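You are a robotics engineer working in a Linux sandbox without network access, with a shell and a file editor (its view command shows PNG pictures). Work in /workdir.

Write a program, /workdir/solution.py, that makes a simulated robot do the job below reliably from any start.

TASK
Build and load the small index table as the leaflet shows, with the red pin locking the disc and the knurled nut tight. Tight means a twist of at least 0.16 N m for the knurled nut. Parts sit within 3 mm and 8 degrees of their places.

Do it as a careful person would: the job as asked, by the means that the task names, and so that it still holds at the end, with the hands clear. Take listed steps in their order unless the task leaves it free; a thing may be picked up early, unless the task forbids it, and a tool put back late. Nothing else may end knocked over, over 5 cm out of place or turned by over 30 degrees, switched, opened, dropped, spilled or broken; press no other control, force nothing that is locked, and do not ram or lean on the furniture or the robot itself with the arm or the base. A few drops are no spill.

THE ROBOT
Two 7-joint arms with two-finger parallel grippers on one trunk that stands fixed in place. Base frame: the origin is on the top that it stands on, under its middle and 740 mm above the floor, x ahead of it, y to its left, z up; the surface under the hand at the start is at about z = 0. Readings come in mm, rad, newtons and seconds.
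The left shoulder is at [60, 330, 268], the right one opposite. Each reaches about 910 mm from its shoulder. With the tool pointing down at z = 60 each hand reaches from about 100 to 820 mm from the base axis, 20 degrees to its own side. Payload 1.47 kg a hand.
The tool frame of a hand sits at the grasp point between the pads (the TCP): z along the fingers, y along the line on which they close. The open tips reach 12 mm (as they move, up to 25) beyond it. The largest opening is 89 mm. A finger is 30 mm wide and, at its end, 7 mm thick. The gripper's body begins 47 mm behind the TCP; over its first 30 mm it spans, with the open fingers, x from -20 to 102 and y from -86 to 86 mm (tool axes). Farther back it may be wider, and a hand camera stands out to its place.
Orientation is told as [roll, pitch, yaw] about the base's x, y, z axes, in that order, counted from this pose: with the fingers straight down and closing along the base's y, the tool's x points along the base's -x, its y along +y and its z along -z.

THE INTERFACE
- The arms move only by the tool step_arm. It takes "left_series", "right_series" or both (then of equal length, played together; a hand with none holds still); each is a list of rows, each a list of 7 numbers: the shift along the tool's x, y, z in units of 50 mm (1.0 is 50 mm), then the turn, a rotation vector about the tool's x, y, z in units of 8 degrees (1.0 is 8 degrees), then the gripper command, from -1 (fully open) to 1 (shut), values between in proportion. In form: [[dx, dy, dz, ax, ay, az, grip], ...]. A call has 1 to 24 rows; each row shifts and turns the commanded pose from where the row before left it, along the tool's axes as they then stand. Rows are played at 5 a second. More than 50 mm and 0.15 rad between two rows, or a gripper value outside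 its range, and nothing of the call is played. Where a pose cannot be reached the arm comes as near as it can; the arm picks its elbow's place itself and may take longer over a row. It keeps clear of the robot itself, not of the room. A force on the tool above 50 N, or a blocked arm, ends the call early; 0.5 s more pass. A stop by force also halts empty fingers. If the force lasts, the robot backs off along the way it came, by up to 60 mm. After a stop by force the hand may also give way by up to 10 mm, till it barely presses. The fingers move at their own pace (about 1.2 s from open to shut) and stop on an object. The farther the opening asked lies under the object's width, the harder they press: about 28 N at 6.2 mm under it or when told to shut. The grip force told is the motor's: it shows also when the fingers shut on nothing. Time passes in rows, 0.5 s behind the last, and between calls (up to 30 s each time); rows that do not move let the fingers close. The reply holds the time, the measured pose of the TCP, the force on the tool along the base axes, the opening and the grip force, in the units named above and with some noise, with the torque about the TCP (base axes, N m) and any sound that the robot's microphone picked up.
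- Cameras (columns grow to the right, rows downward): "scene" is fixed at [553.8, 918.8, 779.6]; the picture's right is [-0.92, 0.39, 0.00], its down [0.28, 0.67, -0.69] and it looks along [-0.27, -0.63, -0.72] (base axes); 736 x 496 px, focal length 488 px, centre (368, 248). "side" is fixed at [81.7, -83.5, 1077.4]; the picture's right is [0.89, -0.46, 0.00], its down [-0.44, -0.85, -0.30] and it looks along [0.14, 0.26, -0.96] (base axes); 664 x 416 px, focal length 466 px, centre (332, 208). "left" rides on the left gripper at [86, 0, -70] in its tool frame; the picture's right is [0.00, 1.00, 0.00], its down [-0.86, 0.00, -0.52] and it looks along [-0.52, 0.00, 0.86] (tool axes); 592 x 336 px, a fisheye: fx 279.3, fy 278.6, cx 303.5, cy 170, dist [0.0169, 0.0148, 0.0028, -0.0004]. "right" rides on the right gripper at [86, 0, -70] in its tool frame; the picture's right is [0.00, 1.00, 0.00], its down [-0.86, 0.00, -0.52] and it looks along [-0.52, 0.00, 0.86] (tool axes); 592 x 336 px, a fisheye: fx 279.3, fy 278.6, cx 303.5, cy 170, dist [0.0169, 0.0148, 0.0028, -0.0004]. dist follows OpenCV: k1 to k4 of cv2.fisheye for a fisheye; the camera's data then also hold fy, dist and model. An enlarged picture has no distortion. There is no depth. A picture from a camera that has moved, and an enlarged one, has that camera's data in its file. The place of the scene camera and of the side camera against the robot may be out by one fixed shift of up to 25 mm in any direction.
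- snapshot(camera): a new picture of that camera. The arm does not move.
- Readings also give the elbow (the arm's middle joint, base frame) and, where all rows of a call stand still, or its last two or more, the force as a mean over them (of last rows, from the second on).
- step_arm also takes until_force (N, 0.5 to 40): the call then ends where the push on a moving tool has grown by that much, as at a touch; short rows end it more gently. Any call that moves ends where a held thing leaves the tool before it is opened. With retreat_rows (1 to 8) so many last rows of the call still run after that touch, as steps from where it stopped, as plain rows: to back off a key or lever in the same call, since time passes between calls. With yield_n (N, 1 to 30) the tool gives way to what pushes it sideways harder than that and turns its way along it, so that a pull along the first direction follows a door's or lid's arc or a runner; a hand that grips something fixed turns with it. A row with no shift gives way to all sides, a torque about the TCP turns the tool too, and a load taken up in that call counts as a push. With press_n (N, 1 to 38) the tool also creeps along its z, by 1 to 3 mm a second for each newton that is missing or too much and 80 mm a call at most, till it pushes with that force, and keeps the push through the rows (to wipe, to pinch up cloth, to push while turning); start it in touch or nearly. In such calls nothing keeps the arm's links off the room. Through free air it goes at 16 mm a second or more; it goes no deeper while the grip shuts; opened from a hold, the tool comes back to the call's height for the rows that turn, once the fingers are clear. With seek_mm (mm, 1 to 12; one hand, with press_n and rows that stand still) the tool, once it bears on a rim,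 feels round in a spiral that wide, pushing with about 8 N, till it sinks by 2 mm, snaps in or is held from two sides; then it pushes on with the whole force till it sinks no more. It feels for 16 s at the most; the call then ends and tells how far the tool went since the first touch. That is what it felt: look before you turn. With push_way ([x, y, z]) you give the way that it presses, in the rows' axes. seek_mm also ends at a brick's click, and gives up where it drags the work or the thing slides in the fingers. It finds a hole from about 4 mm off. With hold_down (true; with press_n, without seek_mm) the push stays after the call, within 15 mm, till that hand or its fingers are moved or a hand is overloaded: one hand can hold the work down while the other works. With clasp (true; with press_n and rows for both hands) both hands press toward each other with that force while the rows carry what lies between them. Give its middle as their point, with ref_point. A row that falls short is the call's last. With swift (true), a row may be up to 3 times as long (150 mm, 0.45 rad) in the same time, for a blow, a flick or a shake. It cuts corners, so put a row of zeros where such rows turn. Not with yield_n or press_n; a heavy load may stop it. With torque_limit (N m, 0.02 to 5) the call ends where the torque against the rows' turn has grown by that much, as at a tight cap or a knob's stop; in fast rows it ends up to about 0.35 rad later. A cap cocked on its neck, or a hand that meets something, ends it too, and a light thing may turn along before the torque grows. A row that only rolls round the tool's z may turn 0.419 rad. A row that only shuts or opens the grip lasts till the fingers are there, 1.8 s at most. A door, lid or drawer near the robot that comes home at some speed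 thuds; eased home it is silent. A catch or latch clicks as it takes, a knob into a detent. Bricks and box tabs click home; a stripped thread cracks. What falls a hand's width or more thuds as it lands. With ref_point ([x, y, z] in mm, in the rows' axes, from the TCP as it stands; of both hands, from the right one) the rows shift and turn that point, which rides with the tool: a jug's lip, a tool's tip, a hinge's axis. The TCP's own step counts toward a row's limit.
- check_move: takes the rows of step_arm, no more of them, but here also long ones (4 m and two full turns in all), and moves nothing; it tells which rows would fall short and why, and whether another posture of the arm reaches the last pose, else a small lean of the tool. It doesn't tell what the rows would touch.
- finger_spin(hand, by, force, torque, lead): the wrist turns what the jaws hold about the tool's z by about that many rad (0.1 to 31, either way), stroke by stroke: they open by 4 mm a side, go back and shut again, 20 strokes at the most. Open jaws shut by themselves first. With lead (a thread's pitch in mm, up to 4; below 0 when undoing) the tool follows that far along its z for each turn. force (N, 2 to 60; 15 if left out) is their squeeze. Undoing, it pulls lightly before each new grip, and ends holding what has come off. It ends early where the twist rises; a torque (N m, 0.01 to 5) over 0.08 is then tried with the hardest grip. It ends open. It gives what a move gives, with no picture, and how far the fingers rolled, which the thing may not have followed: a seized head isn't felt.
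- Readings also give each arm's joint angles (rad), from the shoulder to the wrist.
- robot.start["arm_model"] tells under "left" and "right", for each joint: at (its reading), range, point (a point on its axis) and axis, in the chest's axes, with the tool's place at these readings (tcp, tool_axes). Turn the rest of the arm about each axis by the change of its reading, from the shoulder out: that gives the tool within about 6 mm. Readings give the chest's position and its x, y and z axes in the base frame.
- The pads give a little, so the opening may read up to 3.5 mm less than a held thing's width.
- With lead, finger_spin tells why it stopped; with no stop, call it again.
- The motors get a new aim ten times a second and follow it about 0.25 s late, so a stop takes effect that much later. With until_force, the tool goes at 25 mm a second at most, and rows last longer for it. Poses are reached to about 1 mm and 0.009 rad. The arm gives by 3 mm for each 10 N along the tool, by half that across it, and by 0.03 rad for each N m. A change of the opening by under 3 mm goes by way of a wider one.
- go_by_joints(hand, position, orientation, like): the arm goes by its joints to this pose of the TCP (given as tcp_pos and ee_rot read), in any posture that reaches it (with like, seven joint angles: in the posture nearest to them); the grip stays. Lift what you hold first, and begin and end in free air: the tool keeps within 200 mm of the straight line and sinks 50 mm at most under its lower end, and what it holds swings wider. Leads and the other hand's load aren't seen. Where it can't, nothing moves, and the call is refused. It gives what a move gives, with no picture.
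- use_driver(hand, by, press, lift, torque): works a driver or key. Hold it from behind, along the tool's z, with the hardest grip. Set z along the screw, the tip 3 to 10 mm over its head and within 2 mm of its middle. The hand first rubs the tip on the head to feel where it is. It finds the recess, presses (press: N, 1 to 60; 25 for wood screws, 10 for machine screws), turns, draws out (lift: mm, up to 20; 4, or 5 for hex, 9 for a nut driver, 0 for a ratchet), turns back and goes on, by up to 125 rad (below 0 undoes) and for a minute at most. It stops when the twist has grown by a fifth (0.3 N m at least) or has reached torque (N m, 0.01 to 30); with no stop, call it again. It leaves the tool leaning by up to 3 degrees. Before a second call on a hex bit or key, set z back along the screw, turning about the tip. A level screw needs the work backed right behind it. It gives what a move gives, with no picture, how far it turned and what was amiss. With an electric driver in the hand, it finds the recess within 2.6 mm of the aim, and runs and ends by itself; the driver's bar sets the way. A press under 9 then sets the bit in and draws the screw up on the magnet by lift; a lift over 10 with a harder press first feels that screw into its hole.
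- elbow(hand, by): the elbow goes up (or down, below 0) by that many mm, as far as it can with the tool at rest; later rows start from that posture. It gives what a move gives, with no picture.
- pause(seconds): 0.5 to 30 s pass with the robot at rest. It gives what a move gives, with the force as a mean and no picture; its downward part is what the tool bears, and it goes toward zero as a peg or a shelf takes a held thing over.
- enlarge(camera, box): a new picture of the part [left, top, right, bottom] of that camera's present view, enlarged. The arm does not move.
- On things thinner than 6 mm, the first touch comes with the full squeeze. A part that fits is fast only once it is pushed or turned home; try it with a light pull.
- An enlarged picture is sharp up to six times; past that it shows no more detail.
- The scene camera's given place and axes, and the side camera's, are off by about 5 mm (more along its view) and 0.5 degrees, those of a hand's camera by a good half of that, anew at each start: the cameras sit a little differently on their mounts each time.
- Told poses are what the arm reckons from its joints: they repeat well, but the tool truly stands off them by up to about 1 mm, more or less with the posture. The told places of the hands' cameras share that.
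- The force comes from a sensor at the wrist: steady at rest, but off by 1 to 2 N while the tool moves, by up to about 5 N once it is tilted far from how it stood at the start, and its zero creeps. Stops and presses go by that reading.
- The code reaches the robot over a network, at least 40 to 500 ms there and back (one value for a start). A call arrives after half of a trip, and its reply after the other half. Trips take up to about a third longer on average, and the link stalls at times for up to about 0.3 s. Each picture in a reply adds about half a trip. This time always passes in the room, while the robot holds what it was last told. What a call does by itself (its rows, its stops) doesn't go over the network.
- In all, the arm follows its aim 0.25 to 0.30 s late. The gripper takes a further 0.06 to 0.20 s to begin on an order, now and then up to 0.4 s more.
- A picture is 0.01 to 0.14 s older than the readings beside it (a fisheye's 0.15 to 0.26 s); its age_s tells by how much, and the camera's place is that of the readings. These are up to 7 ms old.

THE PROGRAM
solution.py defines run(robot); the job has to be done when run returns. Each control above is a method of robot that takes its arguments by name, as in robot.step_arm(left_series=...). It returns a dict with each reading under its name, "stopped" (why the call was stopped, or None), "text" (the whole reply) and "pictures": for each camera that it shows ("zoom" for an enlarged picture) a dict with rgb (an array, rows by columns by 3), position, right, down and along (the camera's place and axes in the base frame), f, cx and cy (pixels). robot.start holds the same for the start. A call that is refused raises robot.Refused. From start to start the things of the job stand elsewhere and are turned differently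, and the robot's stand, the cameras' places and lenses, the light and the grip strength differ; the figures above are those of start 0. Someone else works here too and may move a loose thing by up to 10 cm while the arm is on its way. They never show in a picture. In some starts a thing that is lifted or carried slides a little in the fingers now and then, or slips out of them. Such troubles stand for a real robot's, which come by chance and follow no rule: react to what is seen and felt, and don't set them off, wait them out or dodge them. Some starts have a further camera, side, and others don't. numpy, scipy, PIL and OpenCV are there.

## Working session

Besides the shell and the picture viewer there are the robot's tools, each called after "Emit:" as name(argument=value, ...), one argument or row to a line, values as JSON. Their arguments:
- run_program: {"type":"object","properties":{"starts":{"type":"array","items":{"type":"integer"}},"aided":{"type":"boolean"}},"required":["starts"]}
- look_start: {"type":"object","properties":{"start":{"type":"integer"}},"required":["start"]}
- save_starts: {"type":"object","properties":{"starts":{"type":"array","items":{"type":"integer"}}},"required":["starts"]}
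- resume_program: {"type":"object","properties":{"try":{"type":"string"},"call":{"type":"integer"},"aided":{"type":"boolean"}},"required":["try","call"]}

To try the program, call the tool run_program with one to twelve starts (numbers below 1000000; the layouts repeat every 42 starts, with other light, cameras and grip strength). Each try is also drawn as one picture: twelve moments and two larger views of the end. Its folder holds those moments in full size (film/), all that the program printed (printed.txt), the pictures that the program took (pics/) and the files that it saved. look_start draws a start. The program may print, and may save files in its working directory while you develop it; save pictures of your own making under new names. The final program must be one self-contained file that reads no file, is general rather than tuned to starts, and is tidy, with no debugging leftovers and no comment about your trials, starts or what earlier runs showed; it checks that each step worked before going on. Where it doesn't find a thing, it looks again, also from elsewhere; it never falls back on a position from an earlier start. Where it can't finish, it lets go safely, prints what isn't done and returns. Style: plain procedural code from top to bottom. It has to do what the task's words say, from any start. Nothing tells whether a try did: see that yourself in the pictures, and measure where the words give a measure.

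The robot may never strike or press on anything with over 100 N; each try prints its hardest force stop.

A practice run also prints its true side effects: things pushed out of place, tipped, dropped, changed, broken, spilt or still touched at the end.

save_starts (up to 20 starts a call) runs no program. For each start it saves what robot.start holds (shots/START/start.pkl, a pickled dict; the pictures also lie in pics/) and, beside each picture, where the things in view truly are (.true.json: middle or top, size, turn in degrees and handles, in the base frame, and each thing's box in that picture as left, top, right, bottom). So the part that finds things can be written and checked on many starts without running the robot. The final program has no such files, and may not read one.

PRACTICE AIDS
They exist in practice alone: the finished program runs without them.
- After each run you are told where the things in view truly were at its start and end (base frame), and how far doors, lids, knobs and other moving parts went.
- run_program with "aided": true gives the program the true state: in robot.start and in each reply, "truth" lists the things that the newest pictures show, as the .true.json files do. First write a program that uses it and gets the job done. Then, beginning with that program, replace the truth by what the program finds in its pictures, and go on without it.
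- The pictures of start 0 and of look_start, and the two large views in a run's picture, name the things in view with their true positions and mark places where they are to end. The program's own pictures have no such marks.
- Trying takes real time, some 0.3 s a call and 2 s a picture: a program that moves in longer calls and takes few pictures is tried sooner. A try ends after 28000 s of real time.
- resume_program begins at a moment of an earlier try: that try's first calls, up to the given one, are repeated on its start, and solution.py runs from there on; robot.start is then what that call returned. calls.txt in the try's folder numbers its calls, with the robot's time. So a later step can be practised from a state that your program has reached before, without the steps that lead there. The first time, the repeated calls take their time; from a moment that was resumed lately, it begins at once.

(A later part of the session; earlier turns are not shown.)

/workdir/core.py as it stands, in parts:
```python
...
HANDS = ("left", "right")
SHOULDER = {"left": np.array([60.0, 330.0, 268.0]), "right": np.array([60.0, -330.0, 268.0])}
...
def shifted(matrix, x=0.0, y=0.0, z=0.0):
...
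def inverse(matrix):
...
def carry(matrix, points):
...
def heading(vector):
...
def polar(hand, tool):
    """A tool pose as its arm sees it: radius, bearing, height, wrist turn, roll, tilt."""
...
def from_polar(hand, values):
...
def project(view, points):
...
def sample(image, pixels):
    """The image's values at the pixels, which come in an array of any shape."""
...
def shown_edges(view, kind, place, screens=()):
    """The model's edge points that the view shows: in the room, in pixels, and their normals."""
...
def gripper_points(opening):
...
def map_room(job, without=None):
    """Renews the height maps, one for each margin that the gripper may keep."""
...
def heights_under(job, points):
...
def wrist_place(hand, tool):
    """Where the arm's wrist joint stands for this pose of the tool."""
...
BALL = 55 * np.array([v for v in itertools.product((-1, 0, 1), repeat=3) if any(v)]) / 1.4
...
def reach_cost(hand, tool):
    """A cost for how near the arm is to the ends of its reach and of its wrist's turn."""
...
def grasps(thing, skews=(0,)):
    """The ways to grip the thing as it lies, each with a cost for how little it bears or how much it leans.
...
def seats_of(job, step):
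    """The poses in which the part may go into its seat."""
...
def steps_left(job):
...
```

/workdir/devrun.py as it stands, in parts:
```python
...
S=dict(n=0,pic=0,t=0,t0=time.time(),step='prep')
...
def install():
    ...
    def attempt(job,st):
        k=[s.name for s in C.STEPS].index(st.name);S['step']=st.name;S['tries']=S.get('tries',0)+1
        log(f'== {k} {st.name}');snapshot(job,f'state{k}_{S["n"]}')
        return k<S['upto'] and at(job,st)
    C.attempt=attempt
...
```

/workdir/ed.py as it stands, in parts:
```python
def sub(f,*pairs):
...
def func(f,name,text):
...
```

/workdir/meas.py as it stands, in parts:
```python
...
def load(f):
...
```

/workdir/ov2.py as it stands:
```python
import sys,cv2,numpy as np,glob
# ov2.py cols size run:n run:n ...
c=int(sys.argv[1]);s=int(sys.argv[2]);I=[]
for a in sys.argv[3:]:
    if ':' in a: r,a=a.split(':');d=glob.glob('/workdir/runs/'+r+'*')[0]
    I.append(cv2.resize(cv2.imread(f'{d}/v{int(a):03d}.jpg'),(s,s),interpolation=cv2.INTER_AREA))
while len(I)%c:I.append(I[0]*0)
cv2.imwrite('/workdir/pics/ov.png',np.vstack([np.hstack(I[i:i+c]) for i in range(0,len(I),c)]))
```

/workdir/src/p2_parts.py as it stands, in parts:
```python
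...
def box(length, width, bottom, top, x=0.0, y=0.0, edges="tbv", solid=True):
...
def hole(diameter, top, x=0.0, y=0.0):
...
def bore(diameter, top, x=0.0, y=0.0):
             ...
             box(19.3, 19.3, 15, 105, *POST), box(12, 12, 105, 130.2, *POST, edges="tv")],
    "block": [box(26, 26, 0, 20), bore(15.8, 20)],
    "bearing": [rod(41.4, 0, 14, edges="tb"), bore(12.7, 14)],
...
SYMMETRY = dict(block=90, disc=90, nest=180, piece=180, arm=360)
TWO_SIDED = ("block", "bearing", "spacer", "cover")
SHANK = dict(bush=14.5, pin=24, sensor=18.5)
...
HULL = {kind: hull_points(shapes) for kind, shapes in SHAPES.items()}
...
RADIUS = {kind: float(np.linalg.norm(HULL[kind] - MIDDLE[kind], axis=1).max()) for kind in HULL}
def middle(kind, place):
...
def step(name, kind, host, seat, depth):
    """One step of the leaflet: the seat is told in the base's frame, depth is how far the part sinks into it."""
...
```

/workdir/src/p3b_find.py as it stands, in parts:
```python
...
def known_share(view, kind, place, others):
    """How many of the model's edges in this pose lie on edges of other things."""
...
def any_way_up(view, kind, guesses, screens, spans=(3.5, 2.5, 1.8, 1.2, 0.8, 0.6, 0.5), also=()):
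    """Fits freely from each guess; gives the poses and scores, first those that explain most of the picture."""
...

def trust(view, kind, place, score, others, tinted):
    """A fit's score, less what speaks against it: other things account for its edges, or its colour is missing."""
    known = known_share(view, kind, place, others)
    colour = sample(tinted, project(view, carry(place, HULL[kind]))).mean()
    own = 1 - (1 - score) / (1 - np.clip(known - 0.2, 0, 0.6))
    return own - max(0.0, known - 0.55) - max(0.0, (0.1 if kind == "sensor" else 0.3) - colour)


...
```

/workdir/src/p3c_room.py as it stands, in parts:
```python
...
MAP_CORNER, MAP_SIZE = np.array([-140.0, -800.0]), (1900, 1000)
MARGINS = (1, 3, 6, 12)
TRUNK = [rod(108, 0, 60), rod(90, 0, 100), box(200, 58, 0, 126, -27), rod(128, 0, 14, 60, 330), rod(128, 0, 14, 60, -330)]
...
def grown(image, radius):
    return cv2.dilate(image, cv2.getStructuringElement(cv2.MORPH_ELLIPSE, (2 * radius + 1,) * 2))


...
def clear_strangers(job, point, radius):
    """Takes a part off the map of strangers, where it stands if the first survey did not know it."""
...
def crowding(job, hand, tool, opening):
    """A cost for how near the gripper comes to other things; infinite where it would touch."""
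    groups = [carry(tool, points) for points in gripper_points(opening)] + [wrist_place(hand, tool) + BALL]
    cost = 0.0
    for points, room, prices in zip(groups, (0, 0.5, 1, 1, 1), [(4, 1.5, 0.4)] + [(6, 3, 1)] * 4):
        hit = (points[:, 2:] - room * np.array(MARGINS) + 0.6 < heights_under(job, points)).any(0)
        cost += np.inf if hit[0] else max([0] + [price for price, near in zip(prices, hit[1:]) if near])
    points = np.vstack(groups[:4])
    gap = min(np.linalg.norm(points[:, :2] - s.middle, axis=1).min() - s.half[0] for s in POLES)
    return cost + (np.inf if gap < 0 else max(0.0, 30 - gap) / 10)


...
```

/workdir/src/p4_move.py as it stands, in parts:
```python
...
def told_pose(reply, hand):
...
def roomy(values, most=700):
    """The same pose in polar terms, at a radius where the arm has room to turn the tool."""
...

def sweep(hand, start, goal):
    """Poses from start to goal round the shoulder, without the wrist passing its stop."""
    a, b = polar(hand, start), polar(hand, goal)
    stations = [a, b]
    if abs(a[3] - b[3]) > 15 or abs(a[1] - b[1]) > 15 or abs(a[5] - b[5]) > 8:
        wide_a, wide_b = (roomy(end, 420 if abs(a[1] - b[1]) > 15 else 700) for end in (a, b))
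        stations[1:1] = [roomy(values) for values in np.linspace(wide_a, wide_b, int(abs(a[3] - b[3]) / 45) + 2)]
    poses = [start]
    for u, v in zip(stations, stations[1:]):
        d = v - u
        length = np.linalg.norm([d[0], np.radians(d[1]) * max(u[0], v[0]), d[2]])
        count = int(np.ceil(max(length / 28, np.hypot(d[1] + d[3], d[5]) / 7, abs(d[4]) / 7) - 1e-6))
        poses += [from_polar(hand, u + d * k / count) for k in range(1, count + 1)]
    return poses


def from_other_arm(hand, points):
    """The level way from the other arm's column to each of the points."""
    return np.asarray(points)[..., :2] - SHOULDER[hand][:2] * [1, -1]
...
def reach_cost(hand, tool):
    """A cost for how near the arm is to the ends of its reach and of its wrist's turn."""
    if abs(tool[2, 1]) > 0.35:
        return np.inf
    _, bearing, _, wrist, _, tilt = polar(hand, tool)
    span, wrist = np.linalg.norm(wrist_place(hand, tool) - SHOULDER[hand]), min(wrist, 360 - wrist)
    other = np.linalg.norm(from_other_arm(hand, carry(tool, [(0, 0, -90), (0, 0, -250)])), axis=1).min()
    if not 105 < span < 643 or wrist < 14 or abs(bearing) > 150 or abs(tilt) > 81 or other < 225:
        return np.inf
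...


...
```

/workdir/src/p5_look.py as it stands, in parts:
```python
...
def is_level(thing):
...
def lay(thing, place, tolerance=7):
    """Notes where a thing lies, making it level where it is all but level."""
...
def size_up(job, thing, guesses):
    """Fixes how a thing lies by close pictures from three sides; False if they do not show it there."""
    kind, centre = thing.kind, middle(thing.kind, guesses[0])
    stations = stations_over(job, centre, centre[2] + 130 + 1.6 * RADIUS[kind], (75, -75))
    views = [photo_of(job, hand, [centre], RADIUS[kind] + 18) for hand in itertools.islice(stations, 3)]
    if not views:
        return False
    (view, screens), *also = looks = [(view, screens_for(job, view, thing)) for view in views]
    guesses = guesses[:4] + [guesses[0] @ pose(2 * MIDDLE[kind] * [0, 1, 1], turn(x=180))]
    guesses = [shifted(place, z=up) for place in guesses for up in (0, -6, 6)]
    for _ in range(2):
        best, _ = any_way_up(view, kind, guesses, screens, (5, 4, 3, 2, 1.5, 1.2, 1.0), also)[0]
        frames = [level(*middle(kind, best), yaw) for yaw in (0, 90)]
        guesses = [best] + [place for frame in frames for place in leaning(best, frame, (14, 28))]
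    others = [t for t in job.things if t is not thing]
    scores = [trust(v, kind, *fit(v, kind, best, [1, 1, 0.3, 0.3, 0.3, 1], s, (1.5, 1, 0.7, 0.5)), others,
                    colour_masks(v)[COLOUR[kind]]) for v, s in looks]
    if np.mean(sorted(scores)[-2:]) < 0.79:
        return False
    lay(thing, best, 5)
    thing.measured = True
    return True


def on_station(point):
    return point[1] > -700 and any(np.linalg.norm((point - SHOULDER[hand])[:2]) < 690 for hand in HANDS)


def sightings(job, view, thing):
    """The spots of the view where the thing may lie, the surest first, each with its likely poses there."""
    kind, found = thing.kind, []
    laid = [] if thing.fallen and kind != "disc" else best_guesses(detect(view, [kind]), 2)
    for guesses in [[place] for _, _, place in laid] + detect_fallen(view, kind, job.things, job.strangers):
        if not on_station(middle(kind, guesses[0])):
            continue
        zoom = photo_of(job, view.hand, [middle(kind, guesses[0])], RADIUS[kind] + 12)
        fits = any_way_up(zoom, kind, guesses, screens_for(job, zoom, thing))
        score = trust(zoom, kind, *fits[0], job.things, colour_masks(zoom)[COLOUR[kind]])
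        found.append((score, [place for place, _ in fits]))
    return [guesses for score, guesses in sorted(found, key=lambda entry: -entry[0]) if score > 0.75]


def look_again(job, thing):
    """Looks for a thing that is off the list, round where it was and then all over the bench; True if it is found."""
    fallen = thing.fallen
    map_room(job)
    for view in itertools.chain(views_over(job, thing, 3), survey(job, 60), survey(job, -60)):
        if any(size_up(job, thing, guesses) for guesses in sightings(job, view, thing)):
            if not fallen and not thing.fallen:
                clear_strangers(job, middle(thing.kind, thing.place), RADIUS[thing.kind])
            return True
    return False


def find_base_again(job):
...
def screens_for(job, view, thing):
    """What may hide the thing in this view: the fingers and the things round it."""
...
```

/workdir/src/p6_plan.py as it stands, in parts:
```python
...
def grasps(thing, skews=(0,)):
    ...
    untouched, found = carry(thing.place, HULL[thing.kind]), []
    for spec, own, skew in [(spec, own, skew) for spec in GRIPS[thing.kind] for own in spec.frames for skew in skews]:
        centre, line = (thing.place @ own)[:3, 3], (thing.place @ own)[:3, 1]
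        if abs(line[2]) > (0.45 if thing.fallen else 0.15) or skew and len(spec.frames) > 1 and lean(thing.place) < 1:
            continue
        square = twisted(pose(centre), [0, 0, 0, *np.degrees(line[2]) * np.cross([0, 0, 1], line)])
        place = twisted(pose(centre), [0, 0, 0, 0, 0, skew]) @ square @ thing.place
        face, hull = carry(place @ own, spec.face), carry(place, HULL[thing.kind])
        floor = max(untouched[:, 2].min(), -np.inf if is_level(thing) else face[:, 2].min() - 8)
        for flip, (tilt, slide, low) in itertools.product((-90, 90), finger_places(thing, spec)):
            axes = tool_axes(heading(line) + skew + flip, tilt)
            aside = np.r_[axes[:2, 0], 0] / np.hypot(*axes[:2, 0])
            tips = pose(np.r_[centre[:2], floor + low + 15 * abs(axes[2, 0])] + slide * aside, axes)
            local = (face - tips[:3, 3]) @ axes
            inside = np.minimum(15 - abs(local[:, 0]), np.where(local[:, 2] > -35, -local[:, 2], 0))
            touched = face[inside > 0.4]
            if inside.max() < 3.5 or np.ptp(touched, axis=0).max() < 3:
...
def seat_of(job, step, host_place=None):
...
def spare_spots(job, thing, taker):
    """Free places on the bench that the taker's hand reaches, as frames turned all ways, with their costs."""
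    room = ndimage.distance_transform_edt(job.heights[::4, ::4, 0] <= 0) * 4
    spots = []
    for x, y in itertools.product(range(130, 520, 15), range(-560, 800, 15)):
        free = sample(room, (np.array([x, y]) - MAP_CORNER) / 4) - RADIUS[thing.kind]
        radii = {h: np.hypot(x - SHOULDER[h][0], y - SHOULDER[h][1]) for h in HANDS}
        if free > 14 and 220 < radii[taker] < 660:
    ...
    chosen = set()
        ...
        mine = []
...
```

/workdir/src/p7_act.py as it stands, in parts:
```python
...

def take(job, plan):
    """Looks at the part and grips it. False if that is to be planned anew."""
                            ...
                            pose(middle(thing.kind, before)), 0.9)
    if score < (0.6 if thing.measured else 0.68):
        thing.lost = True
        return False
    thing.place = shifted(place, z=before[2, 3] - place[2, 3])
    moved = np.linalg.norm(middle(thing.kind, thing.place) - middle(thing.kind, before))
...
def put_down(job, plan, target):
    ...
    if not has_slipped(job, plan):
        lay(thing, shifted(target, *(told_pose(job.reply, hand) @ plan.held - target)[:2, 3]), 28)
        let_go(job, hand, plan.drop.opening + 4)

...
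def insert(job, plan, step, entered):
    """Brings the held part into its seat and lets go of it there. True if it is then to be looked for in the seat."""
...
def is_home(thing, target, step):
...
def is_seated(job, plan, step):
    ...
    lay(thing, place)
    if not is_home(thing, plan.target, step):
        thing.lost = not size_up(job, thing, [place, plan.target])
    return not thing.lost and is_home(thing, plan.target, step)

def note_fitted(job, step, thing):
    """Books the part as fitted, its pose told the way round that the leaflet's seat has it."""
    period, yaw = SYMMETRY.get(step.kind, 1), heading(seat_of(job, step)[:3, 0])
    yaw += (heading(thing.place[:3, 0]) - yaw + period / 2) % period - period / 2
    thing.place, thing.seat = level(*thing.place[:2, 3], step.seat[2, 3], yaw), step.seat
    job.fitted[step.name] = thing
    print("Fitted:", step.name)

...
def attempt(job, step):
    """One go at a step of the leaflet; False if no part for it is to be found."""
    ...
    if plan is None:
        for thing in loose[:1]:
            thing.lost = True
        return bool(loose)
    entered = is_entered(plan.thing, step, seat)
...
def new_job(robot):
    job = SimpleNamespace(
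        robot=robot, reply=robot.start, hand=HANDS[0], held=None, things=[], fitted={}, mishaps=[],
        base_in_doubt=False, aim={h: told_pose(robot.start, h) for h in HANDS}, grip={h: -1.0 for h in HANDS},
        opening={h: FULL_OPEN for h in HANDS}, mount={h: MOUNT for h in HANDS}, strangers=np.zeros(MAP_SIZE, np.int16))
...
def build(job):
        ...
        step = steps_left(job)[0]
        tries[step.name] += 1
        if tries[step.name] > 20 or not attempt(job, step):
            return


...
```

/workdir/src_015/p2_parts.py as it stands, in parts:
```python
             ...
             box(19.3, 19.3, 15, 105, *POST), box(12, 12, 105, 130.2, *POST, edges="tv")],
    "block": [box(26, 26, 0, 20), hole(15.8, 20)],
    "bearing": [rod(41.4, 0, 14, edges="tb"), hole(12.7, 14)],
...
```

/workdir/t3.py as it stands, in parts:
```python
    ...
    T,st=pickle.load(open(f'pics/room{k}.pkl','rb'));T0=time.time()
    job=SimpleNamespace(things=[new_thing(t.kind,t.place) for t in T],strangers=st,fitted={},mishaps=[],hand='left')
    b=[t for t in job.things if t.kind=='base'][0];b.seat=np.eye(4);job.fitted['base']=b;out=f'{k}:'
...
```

```bash
cd /workdir; grep -n "INJECTED\|slipped" runs/024_start101/log.txt runs/024_start98/log.txt | cut -c1-120 | tail -12; awk '/INJECTED drop piece/{on=1} on' runs/024_start101/log.txt | grep -e size_up -e "plan " -e "take v" -e FAIL | sed -E 's/ +/ /g' | cut -c1-110 | head -8;  python3 ov2.py 4 400 024_start89:176 024_start98:171 024_start101:177 194; python3 t9.py 024_start87/noplan 2>&1 | tail -1; cat t9.py
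```

```text
runs/024_start101/log.txt:584:[1116 2281s] PRINT The piece slipped out of the fingers.
runs/024_start101/log.txt:645:[1228 2491s] PRINT The piece slipped out of the fingers.
runs/024_start98/log.txt:12:[74 196s] PRINT The block slipped out of the fingers.
runs/024_start98/log.txt:58:[170 387s] INJECTED drop bush [282. -81. 152.] base [305. -95.]
runs/024_start98/log.txt:59:[170 387s] PRINT The bush slipped out of the fingers.
runs/024_start98/log.txt:129:[303 675s] PRINT The spacer slipped out of the fingers.
runs/024_start98/log.txt:216:[477 1026s] INJECTED drop nut [311.  -7. 122.] base [305. -95.]
runs/024_start98/log.txt:217:[477 1026s] PRINT The nut slipped out of the fingers.
runs/024_start98/log.txt:256:[555 1344s] INJECTED drop nest [ 217. -104.  126.] base [305. -95.]
runs/024_start98/log.txt:257:[555 1344s] PRINT The nest slipped out of the fingers.
runs/024_start98/log.txt:321:[685 1595s] INJECTED drop piece [ 306. -181.  186.] base [305. -95.]
runs/024_start98/log.txt:322:[685 1595s] PRINT The piece slipped out of the fingers.
[587 1240s] FAIL insert
[604 1276s] size_up v091 piece 0.00 [ 365.5 -228. 2.5] lean 179
[604 1276s] FAIL size_up
[615 1297s] size_up v094 piece 0.73 [ 336.5 -238.5 6.9] lean 177
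[615 1297s] plan piece [ 337. -239. 7.] lean 177 NONE
[617 1297s] plan piece [ 483. -297. 11.] right relay=False w=12 pick [419. 4. 181. 12.] c=1.0 drop [321. 29. 6
[620 1310s] take v095 piece 0.99 [-0.49 -1.03 0.06] [-0. -0. -0.29]
[636 1334s] plan piece [ 337. -239. 7.] lean 177 NONE
FileNotFoundError: [Errno 2] No such file or directory: 'runs/024_start87/noplan.pkl'
from viz import *
import core,sys,time
np.set_printoptions(precision=1,suppress=True,linewidth=200)
core.reachable=lambda *a,**k:True
def why(job,hand,tool,opening):
    groups=[carry(tool,p) for p in gripper_points(opening)]+[wrist_place(hand,tool)+BALL]
    return [round(float((heights_under(job,p)[:,0]-(p[:,2]-r+.6)).max()),1) for p,r in zip(groups,(0,.5,1,1,1))]
for f in sys.argv[1:]:
    job,t0,_=pickle.load(open('runs/'+f+'.pkl','rb'));t=[x for x in job.things if x.kind==t0.kind and np.allclose(x.place,t0.place)][0]
    t.views=[];job.letdowns=[]
    st=steps_left(job)[0];T=time.time();p=choose_plan(job,t,st)
    print(f,t.kind,carry(inverse(job.fitted['base'].place),middle(t.kind,t.place)),'lean',round(lean(t.place)),'NONE' if p is None else f'{p.hand} w{p.width} tilt {polar(p.hand,p.pick.tool)[5]:.0f}>{polar(p.hand,p.drop.tool)[5]:.0f} lean {lean(p.target):.0f} ${p.price:.1f}',round(time.time()-T))
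    if p is None:
        R=[]
        for g in grasps(t):
            for h in HANDS:
                if reach_cost(h,g.tool)<99: y=why(job,h,g.tool,g.width+5+g.play);R.append((max(y),y,h,g.width,polar(h,g.tool).round()))
        R.sort(key=lambda r:r[0]);print(len(R),*R[:3],sep='\n  ')
```

View /workdir/pics/ov.png

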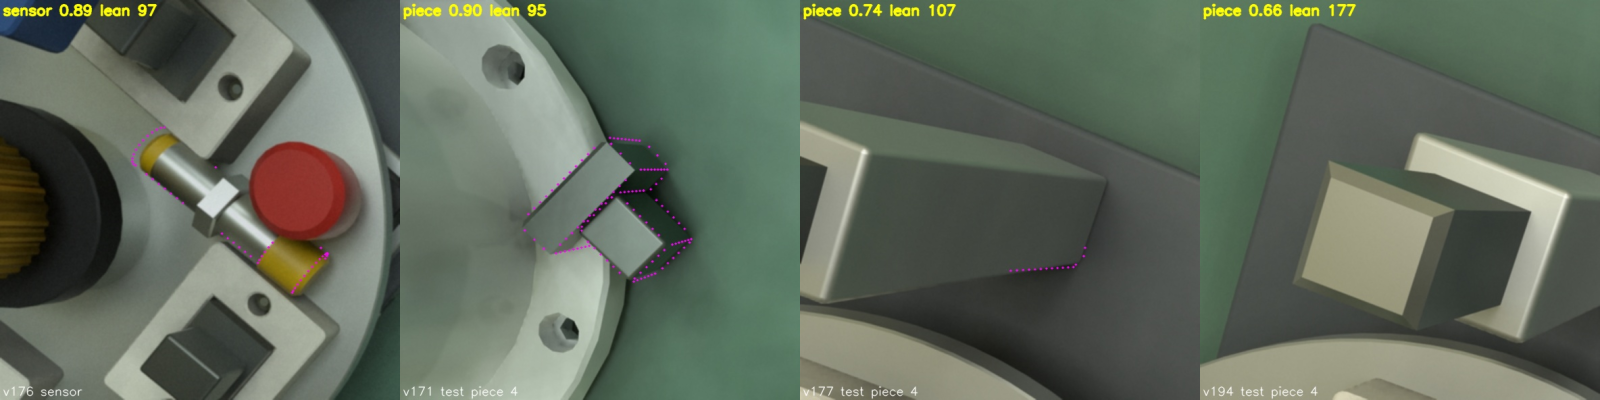

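```bash
cd /workdir; cat > t14.py <<'E'
from viz import *
import core,sys,time
np.set_printoptions(precision=1,suppress=True,linewidth=200)
core.reachable=lambda *a,**k:True
def why(job,hand,tool,opening):
    groups=[carry(tool,p) for p in gripper_points(opening)]+[wrist_place(hand,tool)+BALL]
    return [round(float((heights_under(job,p)[:,0]-(p[:,2]-r+.6)).max()),1) for p,r in zip(groups,(0,.5,1,1,1))]
job,_,_=pickle.load(open(sys.argv[1],'rb'));st=steps_left(job)[0]
t=[x for x in job.things if x.kind==st.kind and x.seat is None][0];map_room(job,t)
B=inverse(job.fitted['base'].place);print([(k,carry(B,x.place[:3,3]).round(1).tolist(),round(heading((B@x.place)[:3,0]),1)) for k,x in job.fitted.items() if k in('index disc','red pin','knurled nut')])
R=[]
for g in grasps(t):
  for s in seats_of(job,st):
    for h in HANDS:
        tool=s@inverse(g.held)
        if reach_cost(h,tool)<99: y=why(job,h,tool,g.width+2*g.gap);R.append((max(y),y,h,g.width,(B@tool)[:3,3].round(),polar(h,tool).round()))
R.sort(key=lambda r:r[0]);print(len(R),*R[:6],sep='\n  ')
E
OMP_NUM_THREADS=1 python3 t14.py runs/024_start87/state8_615.pkl
```

```text
[('index disc', [-18.1, -1.4, 45.0], 0.1), ('red pin', [33.5, -48.0, 29.0], 0.0), ('knurled nut', [-17.8, 0.8, 76.0], -0.3)]
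466
  (2.4, [2.4, -34.2, -115.3, -155.6, -267.9], 'left', 36, array([ 38., -26.,  83.]), array([385., -61.,  83.,  43.,   0.,  45.]))
  (2.4, [2.4, -34.2, -115.3, -155.6, -255.9], 'right', 36, array([ 38., -26.,  83.]), array([372.,  60.,  83., 282.,   0.,  45.]))
  (2.4, [2.4, -34.2, -115.3, -155.6, -267.9], 'left', 36, array([ 38., -26.,  83.]), array([385., -61.,  83.,  43.,   0.,  45.]))
  (2.4, [2.4, -34.2, -115.3, -155.6, -255.9], 'right', 36, array([ 38., -26.,  83.]), array([372.,  60.,  83., 282.,   0.,  45.]))
  (5.3, [5.3, -2.5, -99.1, -129.9, -150.7], 'right', 50, array([12., -1., 82.]), array([342.,  63.,  82., 189.,  -0.,  45.]))
  (5.3, [5.3, -2.5, -99.1, -129.9, -150.7], 'right', 50, array([12., -1., 82.]), array([342.,  63.,  82., 189.,   0.,  45.]))
```

```bash
cd /workdir; cat > /tmp/e.py <<'E'
import sys;sys.path.insert(0,'/workdir')
from ed import *
sub('src/p2_parts.py','"block": [box(26, 26, 0, 20), bore(15.8, 20)]','"block": [box(26, 26, 0, 20), hole(15.8, 20)]','TWO_SIDED = ("block", "bearing"','TWO_SIDED = ("bearing"')
sub('src/p6_plan.py','floor = max(untouched[:, 2].min(), -np.inf if is_level(thing) else face[:, 2].min() - 8)','floor = face[:, 2].min() - 8 if thing.kind == "disc" else untouched[:, 2].min()',
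'job.heights[::4, ::4, 0] <= 0','job.heights[::4, ::4, 1] <= 0')
sub('src/p3c_room.py','MARGINS = (1, 3, 6, 12)','MARGINS = (-2, 1, 3, 6, 12)','[(4, 1.5, 0.4)] + [(6, 3, 1)] * 4','[(20, 4, 1.5, 0.4)] + [(25, 6, 3, 1)] * 4',
'''    return cv2.dilate(image, cv2.getStructuringElement(cv2.MORPH_ELLIPSE, (2 * radius + 1,) * 2))''',
'''    brush = cv2.getStructuringElement(cv2.MORPH_ELLIPSE, (2 * abs(radius) + 1,) * 2)
    return cv2.dilate(image, brush) if radius > 0 else cv2.erode(image, brush)''')
func('src/p3b_find.py','trust','''
def trust(view, kind, place, score, screens, others, tinted):
    """A fit's score, less what speaks against it: other things hide it or explain its edges, or its colour is missing."""
    known = known_share(view, kind, place, others)
    shown = len(shown_edges(view, kind, place, screens)[0]) / len(shown_edges(view, kind, place)[0])
    colour = sample(tinted, project(view, carry(place, HULL[kind]))).mean()
    doubts = np.array([known - 0.55, 0.5 - shown, (0.1 if kind == "sensor" else 0.3) - colour])
    return 1 - (1 - score) / (1 - np.clip(known - 0.2, 0, 0.6)) - np.maximum(doubts, 0).sum()
''')
sub('src/p3b_find.py','trust(view, kind, place, score, others, tinted)','trust(view, kind, place, score, screens, others, tinted)')
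sub('src/p5_look.py','(1.5, 1, 0.7, 0.5)), others,','(1.5, 1, 0.7, 0.5)), s, others,',
'''        fits = any_way_up(zoom, kind, guesses, screens_for(job, zoom, thing))
        score = trust(zoom, kind, *fits[0], job.things,''','''        screens = screens_for(job, zoom, thing)
        fits = any_way_up(zoom, kind, guesses, screens)
        score = trust(zoom, kind, *fits[0], screens, job.things,''',
'< 0.79:','< 0.79 or carry(best, HULL[kind])[:, 2].min() < -4:',
'''def on_station(point):
    return point[1] > -700 and any(np.linalg.norm((point - SHOULDER[hand])[:2]) < 690 for hand in HANDS)
''','''def worth_a_look(job, point):
    """Whether the spot is within the robot's station and has not led astray twice already."""
    near = point[1] > -700 and any(np.linalg.norm((point - SHOULDER[hand])[:2]) < 690 for hand in HANDS)
    return near and sum(np.linalg.norm((point - spot)[:2]) < 25 for spot in job.letdowns) < 2
''','on_station(middle(kind, guesses[0]))','worth_a_look(job, middle(kind, guesses[0]))',
'''                clear_strangers(job, middle(thing.kind, thing.place), RADIUS[thing.kind])
            return True
    return False
''','''                clear_strangers(job, middle(thing.kind, thing.place), RADIUS[thing.kind])
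            return True
    job.letdowns.clear()
    return False
''')
func('src/p4_move.py','sweep','''
def sweep(hand, start, goal):
    """Poses from start to goal round the shoulder. The tool stands all but upright while the wrist turns."""
    a, b = polar(hand, start), polar(hand, goal)
    stations = [a, b]
    if abs(a[3] - b[3]) > 15 or abs(a[1] - b[1]) > 15 or abs(a[5] - b[5]) > 8:
        most = 420 if abs(a[1] - b[1]) > 15 else 700
        ends = [roomy(np.r_[end[:5], np.clip(end[5], -25, 25)], most) for end in (a, b)]
        swing = np.linspace(*ends, int(abs(a[3] - b[3]) / 45) + 2)
        stations[1:1] = [roomy(values) for values in (a, *swing, b)]
    poses = [start]
    for u, v in zip(stations, stations[1:]):
        d = v - u
        length = np.linalg.norm([d[0], np.radians(d[1]) * max(u[0], v[0]), d[2]])
        count = int(np.ceil(max(length / 28, np.hypot(d[1] + d[3], d[5]) / 7, abs(d[4]) / 7) - 1e-6))
        poses += [from_polar(hand, u + d * k / count) for k in range(1, count + 1)]
    return poses
''')
sub('src/p4_move.py','''    shortfalls = np.array([290 - other, span - 560, 190 - span, 135 - span, 60 - wrist])
    return float((np.maximum(shortfalls, 0) / [12, 40, 25, 5, 25]).sum())''','''    straight_wrist = min(-tilt * np.cos(np.radians(wrist)) - 30, 28 - abs(tilt) * np.sin(np.radians(wrist)))
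    shortfalls = np.array([290 - other, span - 560, 190 - span, 135 - span, 60 - wrist, straight_wrist])
    return float((np.maximum(shortfalls, 0) / [12, 40, 25, 5, 25, 1.2]).sum())''')
func('src/p7_act.py','note_fitted','''
def note_fitted(job, step, thing):
    thing.place, thing.seat = seat_of(job, step), step.seat
    job.fitted[step.name] = thing
    job.letdowns.clear()
    print("Fitted:", step.name)
''')
sub('src/p7_act.py','''    if score < (0.6 if thing.measured else 0.68):
        thing.lost = True
        return False
''','''    if score < 0.6:
        give_up_on(job, thing)
        return False
    if score < 0.8 and not thing.measured:
        thing.place, thing.fallen = place, True
        return False
''','def take(job, plan):','''def give_up_on(job, thing):
    """Has the part looked for anew, since it cannot be had where it was thought to be."""
    thing.lost = True
    job.letdowns.append(middle(thing.kind, thing.place))


def take(job, plan):''','''        for thing in loose[:1]:
            thing.lost = True
''','''        for thing in loose[:1]:
            give_up_on(job, thing)
''','''        lay(thing, shifted(target, *(told_pose(job.reply, hand) @ plan.held - target)[:2, 3]), 28)
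''','''        had_fallen = thing.fallen
        lay(thing, shifted(target, *(told_pose(job.reply, hand) @ plan.held - target)[:2, 3]), 28)
        thing.fallen |= had_fallen
''','    if not is_home(thing, plan.target, step):\n','    if score < 0.8 or not is_home(thing, plan.target, step):\n',
'fitted={}, mishaps=[],\n        base','fitted={}, mishaps=[], letdowns=[],\n        base',
'''        tries[step.name] += 1
        if tries[step.name] > 20 or not attempt(job, step):
            return
''','''        if tries[step.name] > 20:
            return
        tries[step.name] += 1 if attempt(job, step) else 8
''')
sub('devrun.py',"        return k<S['upto'] and at(job,st)","        if k>=S['upto']: raise RuntimeError('upto')\n        return at(job,st)")
E
python3 /tmp/e.py && python3 build.py; sed -i "s/mishaps=\[\],hand/mishaps=[],letdowns=[],hand/" t3.py; grep -h -E "size_up v[0-9]+ (cover|bearing|spacer)" runs/02[34]_*/log.txt | awk '{print $5,$6,$NF}' | sort | uniq | tr '\n' ';' | cut -c1-900; echo; grep -h " take v" runs/02[34]_*/log.txt | awk '$6<0.9{print $5,$6}' | sort | uniq -c | tr '\n' ';' | sed 's/  */ /g'; (OMP_NUM_THREADS=1 python3 t3.py 0 1 3 4 5 7 > /tmp/a.txt &  OMP_NUM_THREADS=1 python3 t3.py 9 10 12 15 > /tmp/b.txt; wait); echo; cat /tmp/a.txt /tmp/b.txt
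```

```text
bearing 0.87 2;bearing 0.88 2;bearing 0.94 1;bearing 0.95 32;bearing 1.00 2;cover 0.88 3;cover 0.90 15;cover 0.91 2;cover 0.91 3;spacer 0.51 17;spacer 0.79 179;spacer 0.87 1;spacer 0.89 2;spacer 0.89 90;spacer 0.93 90;spacer 0.93 91;spacer 0.94 91;spacer 0.95 178;spacer 0.95 91;spacer 0.96 89;spacer 0.96 90;spacer 0.96 91;spacer 0.97 89;spacer 0.97 90;spacer 0.97 91;spacer 0.98 1;spacer 0.98 3;spacer 0.98 89;spacer 0.98 90;spacer 0.98 91;spacer 0.99 90;spacer 1.00 0;spacer 1.00 1;spacer 1.00 2;spacer 1.00 89;

 1 arm 0.81; 1 arm 0.87; 1 bearing 0.48; 1 block 0.44; 1 block 0.69; 1 block 0.72; 1 block 0.73; 1 block 0.82; 1 cover 0.00; 1 nut 0.88; 1 piece 0.17; 1 piece 0.38; 1 piece 0.47; 1 piece 0.60; 1 piece 0.72; 1 piece 0.85; 1 piece 0.87; 1 piece 0.89; 1 pin 0.69; 1 pin 0.80; 1 pin 0.81; 1 sensor 0.77; 1 sensor 0.85; 1 sensor 0.88; 1 spacer 0.00; 1 spacer 0.34;
0: bush $10 1s; nest $11 0s; nest $15 0s; time 3
1: pin relay $6 1s; nut relay $6 0s; nest $10 0s; time 4
3: pin relay $3 0s; nest $11 0s; time 3
4: nest $9 0s; time 3
5: bush $8 1s; pin relay $2 1s; nest $11 0s; nest $11 0s; arm $9 0s; time 4
7: bearing $8 1s; bush $10 1s; pin relay $10 0s; nut relay $6 0s; nest relay $6 0s; time 5
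9: block $11 0s; bush $8 1s; pin relay $10 1s; nest $9 0s; piece $9 0s; time 5
10: nest $10 0s; time 3
12: block $13 0s; nest relay $4 0s; nest relay $3 1s; nest $12 0s; time 5
15: cover $8 0s; nut relay $4 0s; nest relay $5 0s; nest relay $5 0s; time 4
```

```bash
cd /workdir; OMP_NUM_THREADS=1 python3 t9.py 024_start89/noplan908 024_start90/noplan300 024_start98/noplan1094 2>&1 | sed 's/np.float64//g' | cut -c1-200
```

```text
024_start89/noplan908 sensor [ 11.4 -38.7  63.3] lean 97 NONE 7
259
  (20.7, [20.7, 1.4, -42.0, -108.5, -233.3], 'left', 12, array([194.,  38.,  84., 139.,   0., -22.]))
  (20.7, [20.7, -1.2, -143.6, -108.5, -233.3], 'left', 12, array([194.,  38.,  84., 319.,   0.,  22.]))
  (20.7, [20.7, 1.4, -42.0, -108.5, -233.0], 'left', 12, array([195.,  38.,  84., 137.,   0., -22.]))
024_start90/noplan300 bush [ 75.3 217.8  13.3] lean 38 left w21 tilt 68>14 lean 89 $80.2 3
024_start98/noplan1094 piece [ 168.5 -240.    11.6] lean 95 right w12 tilt -32>64 lean 1 $16.7 0
```

```bash
cd /workdir && ls && wc -l src/*.py core.py
```

```text
__pycache__
build.py
col.py
core.py
det.py
dev.py
devrun.py
dr.sh
ed.py
exp1.py
exp2.py
kin.py
lg.sh
m1.py
m2.py
m3.py
m4.py
meas.py
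mosaic.py
ov.py
ov2.py
pics
q_base.json
q_base2.json
runs
shots
show.py
sol_022.py
sol_dev.py
sol_drops.py
solution.py
src
src_015
src_019
src_022
st.py
start0
t.py
t10.py
t11.py
t12.py
t13.py
t14.py
t2.py
t3.py
t4.py
t5.py
t6.py
t7.py
t8.py
t9.py
tile.py
viz.py
   101 src/p1_geo.py
   217 src/p2_parts.py
   143 src/p3_see.py
   185 src/p3b_find.py
   148 src/p3c_room.py
   209 src/p4_move.py
   228 src/p5_look.py
   202 src/p6_plan.py
   389 src/p7_act.py
  1822 core.py
  3644 total
```

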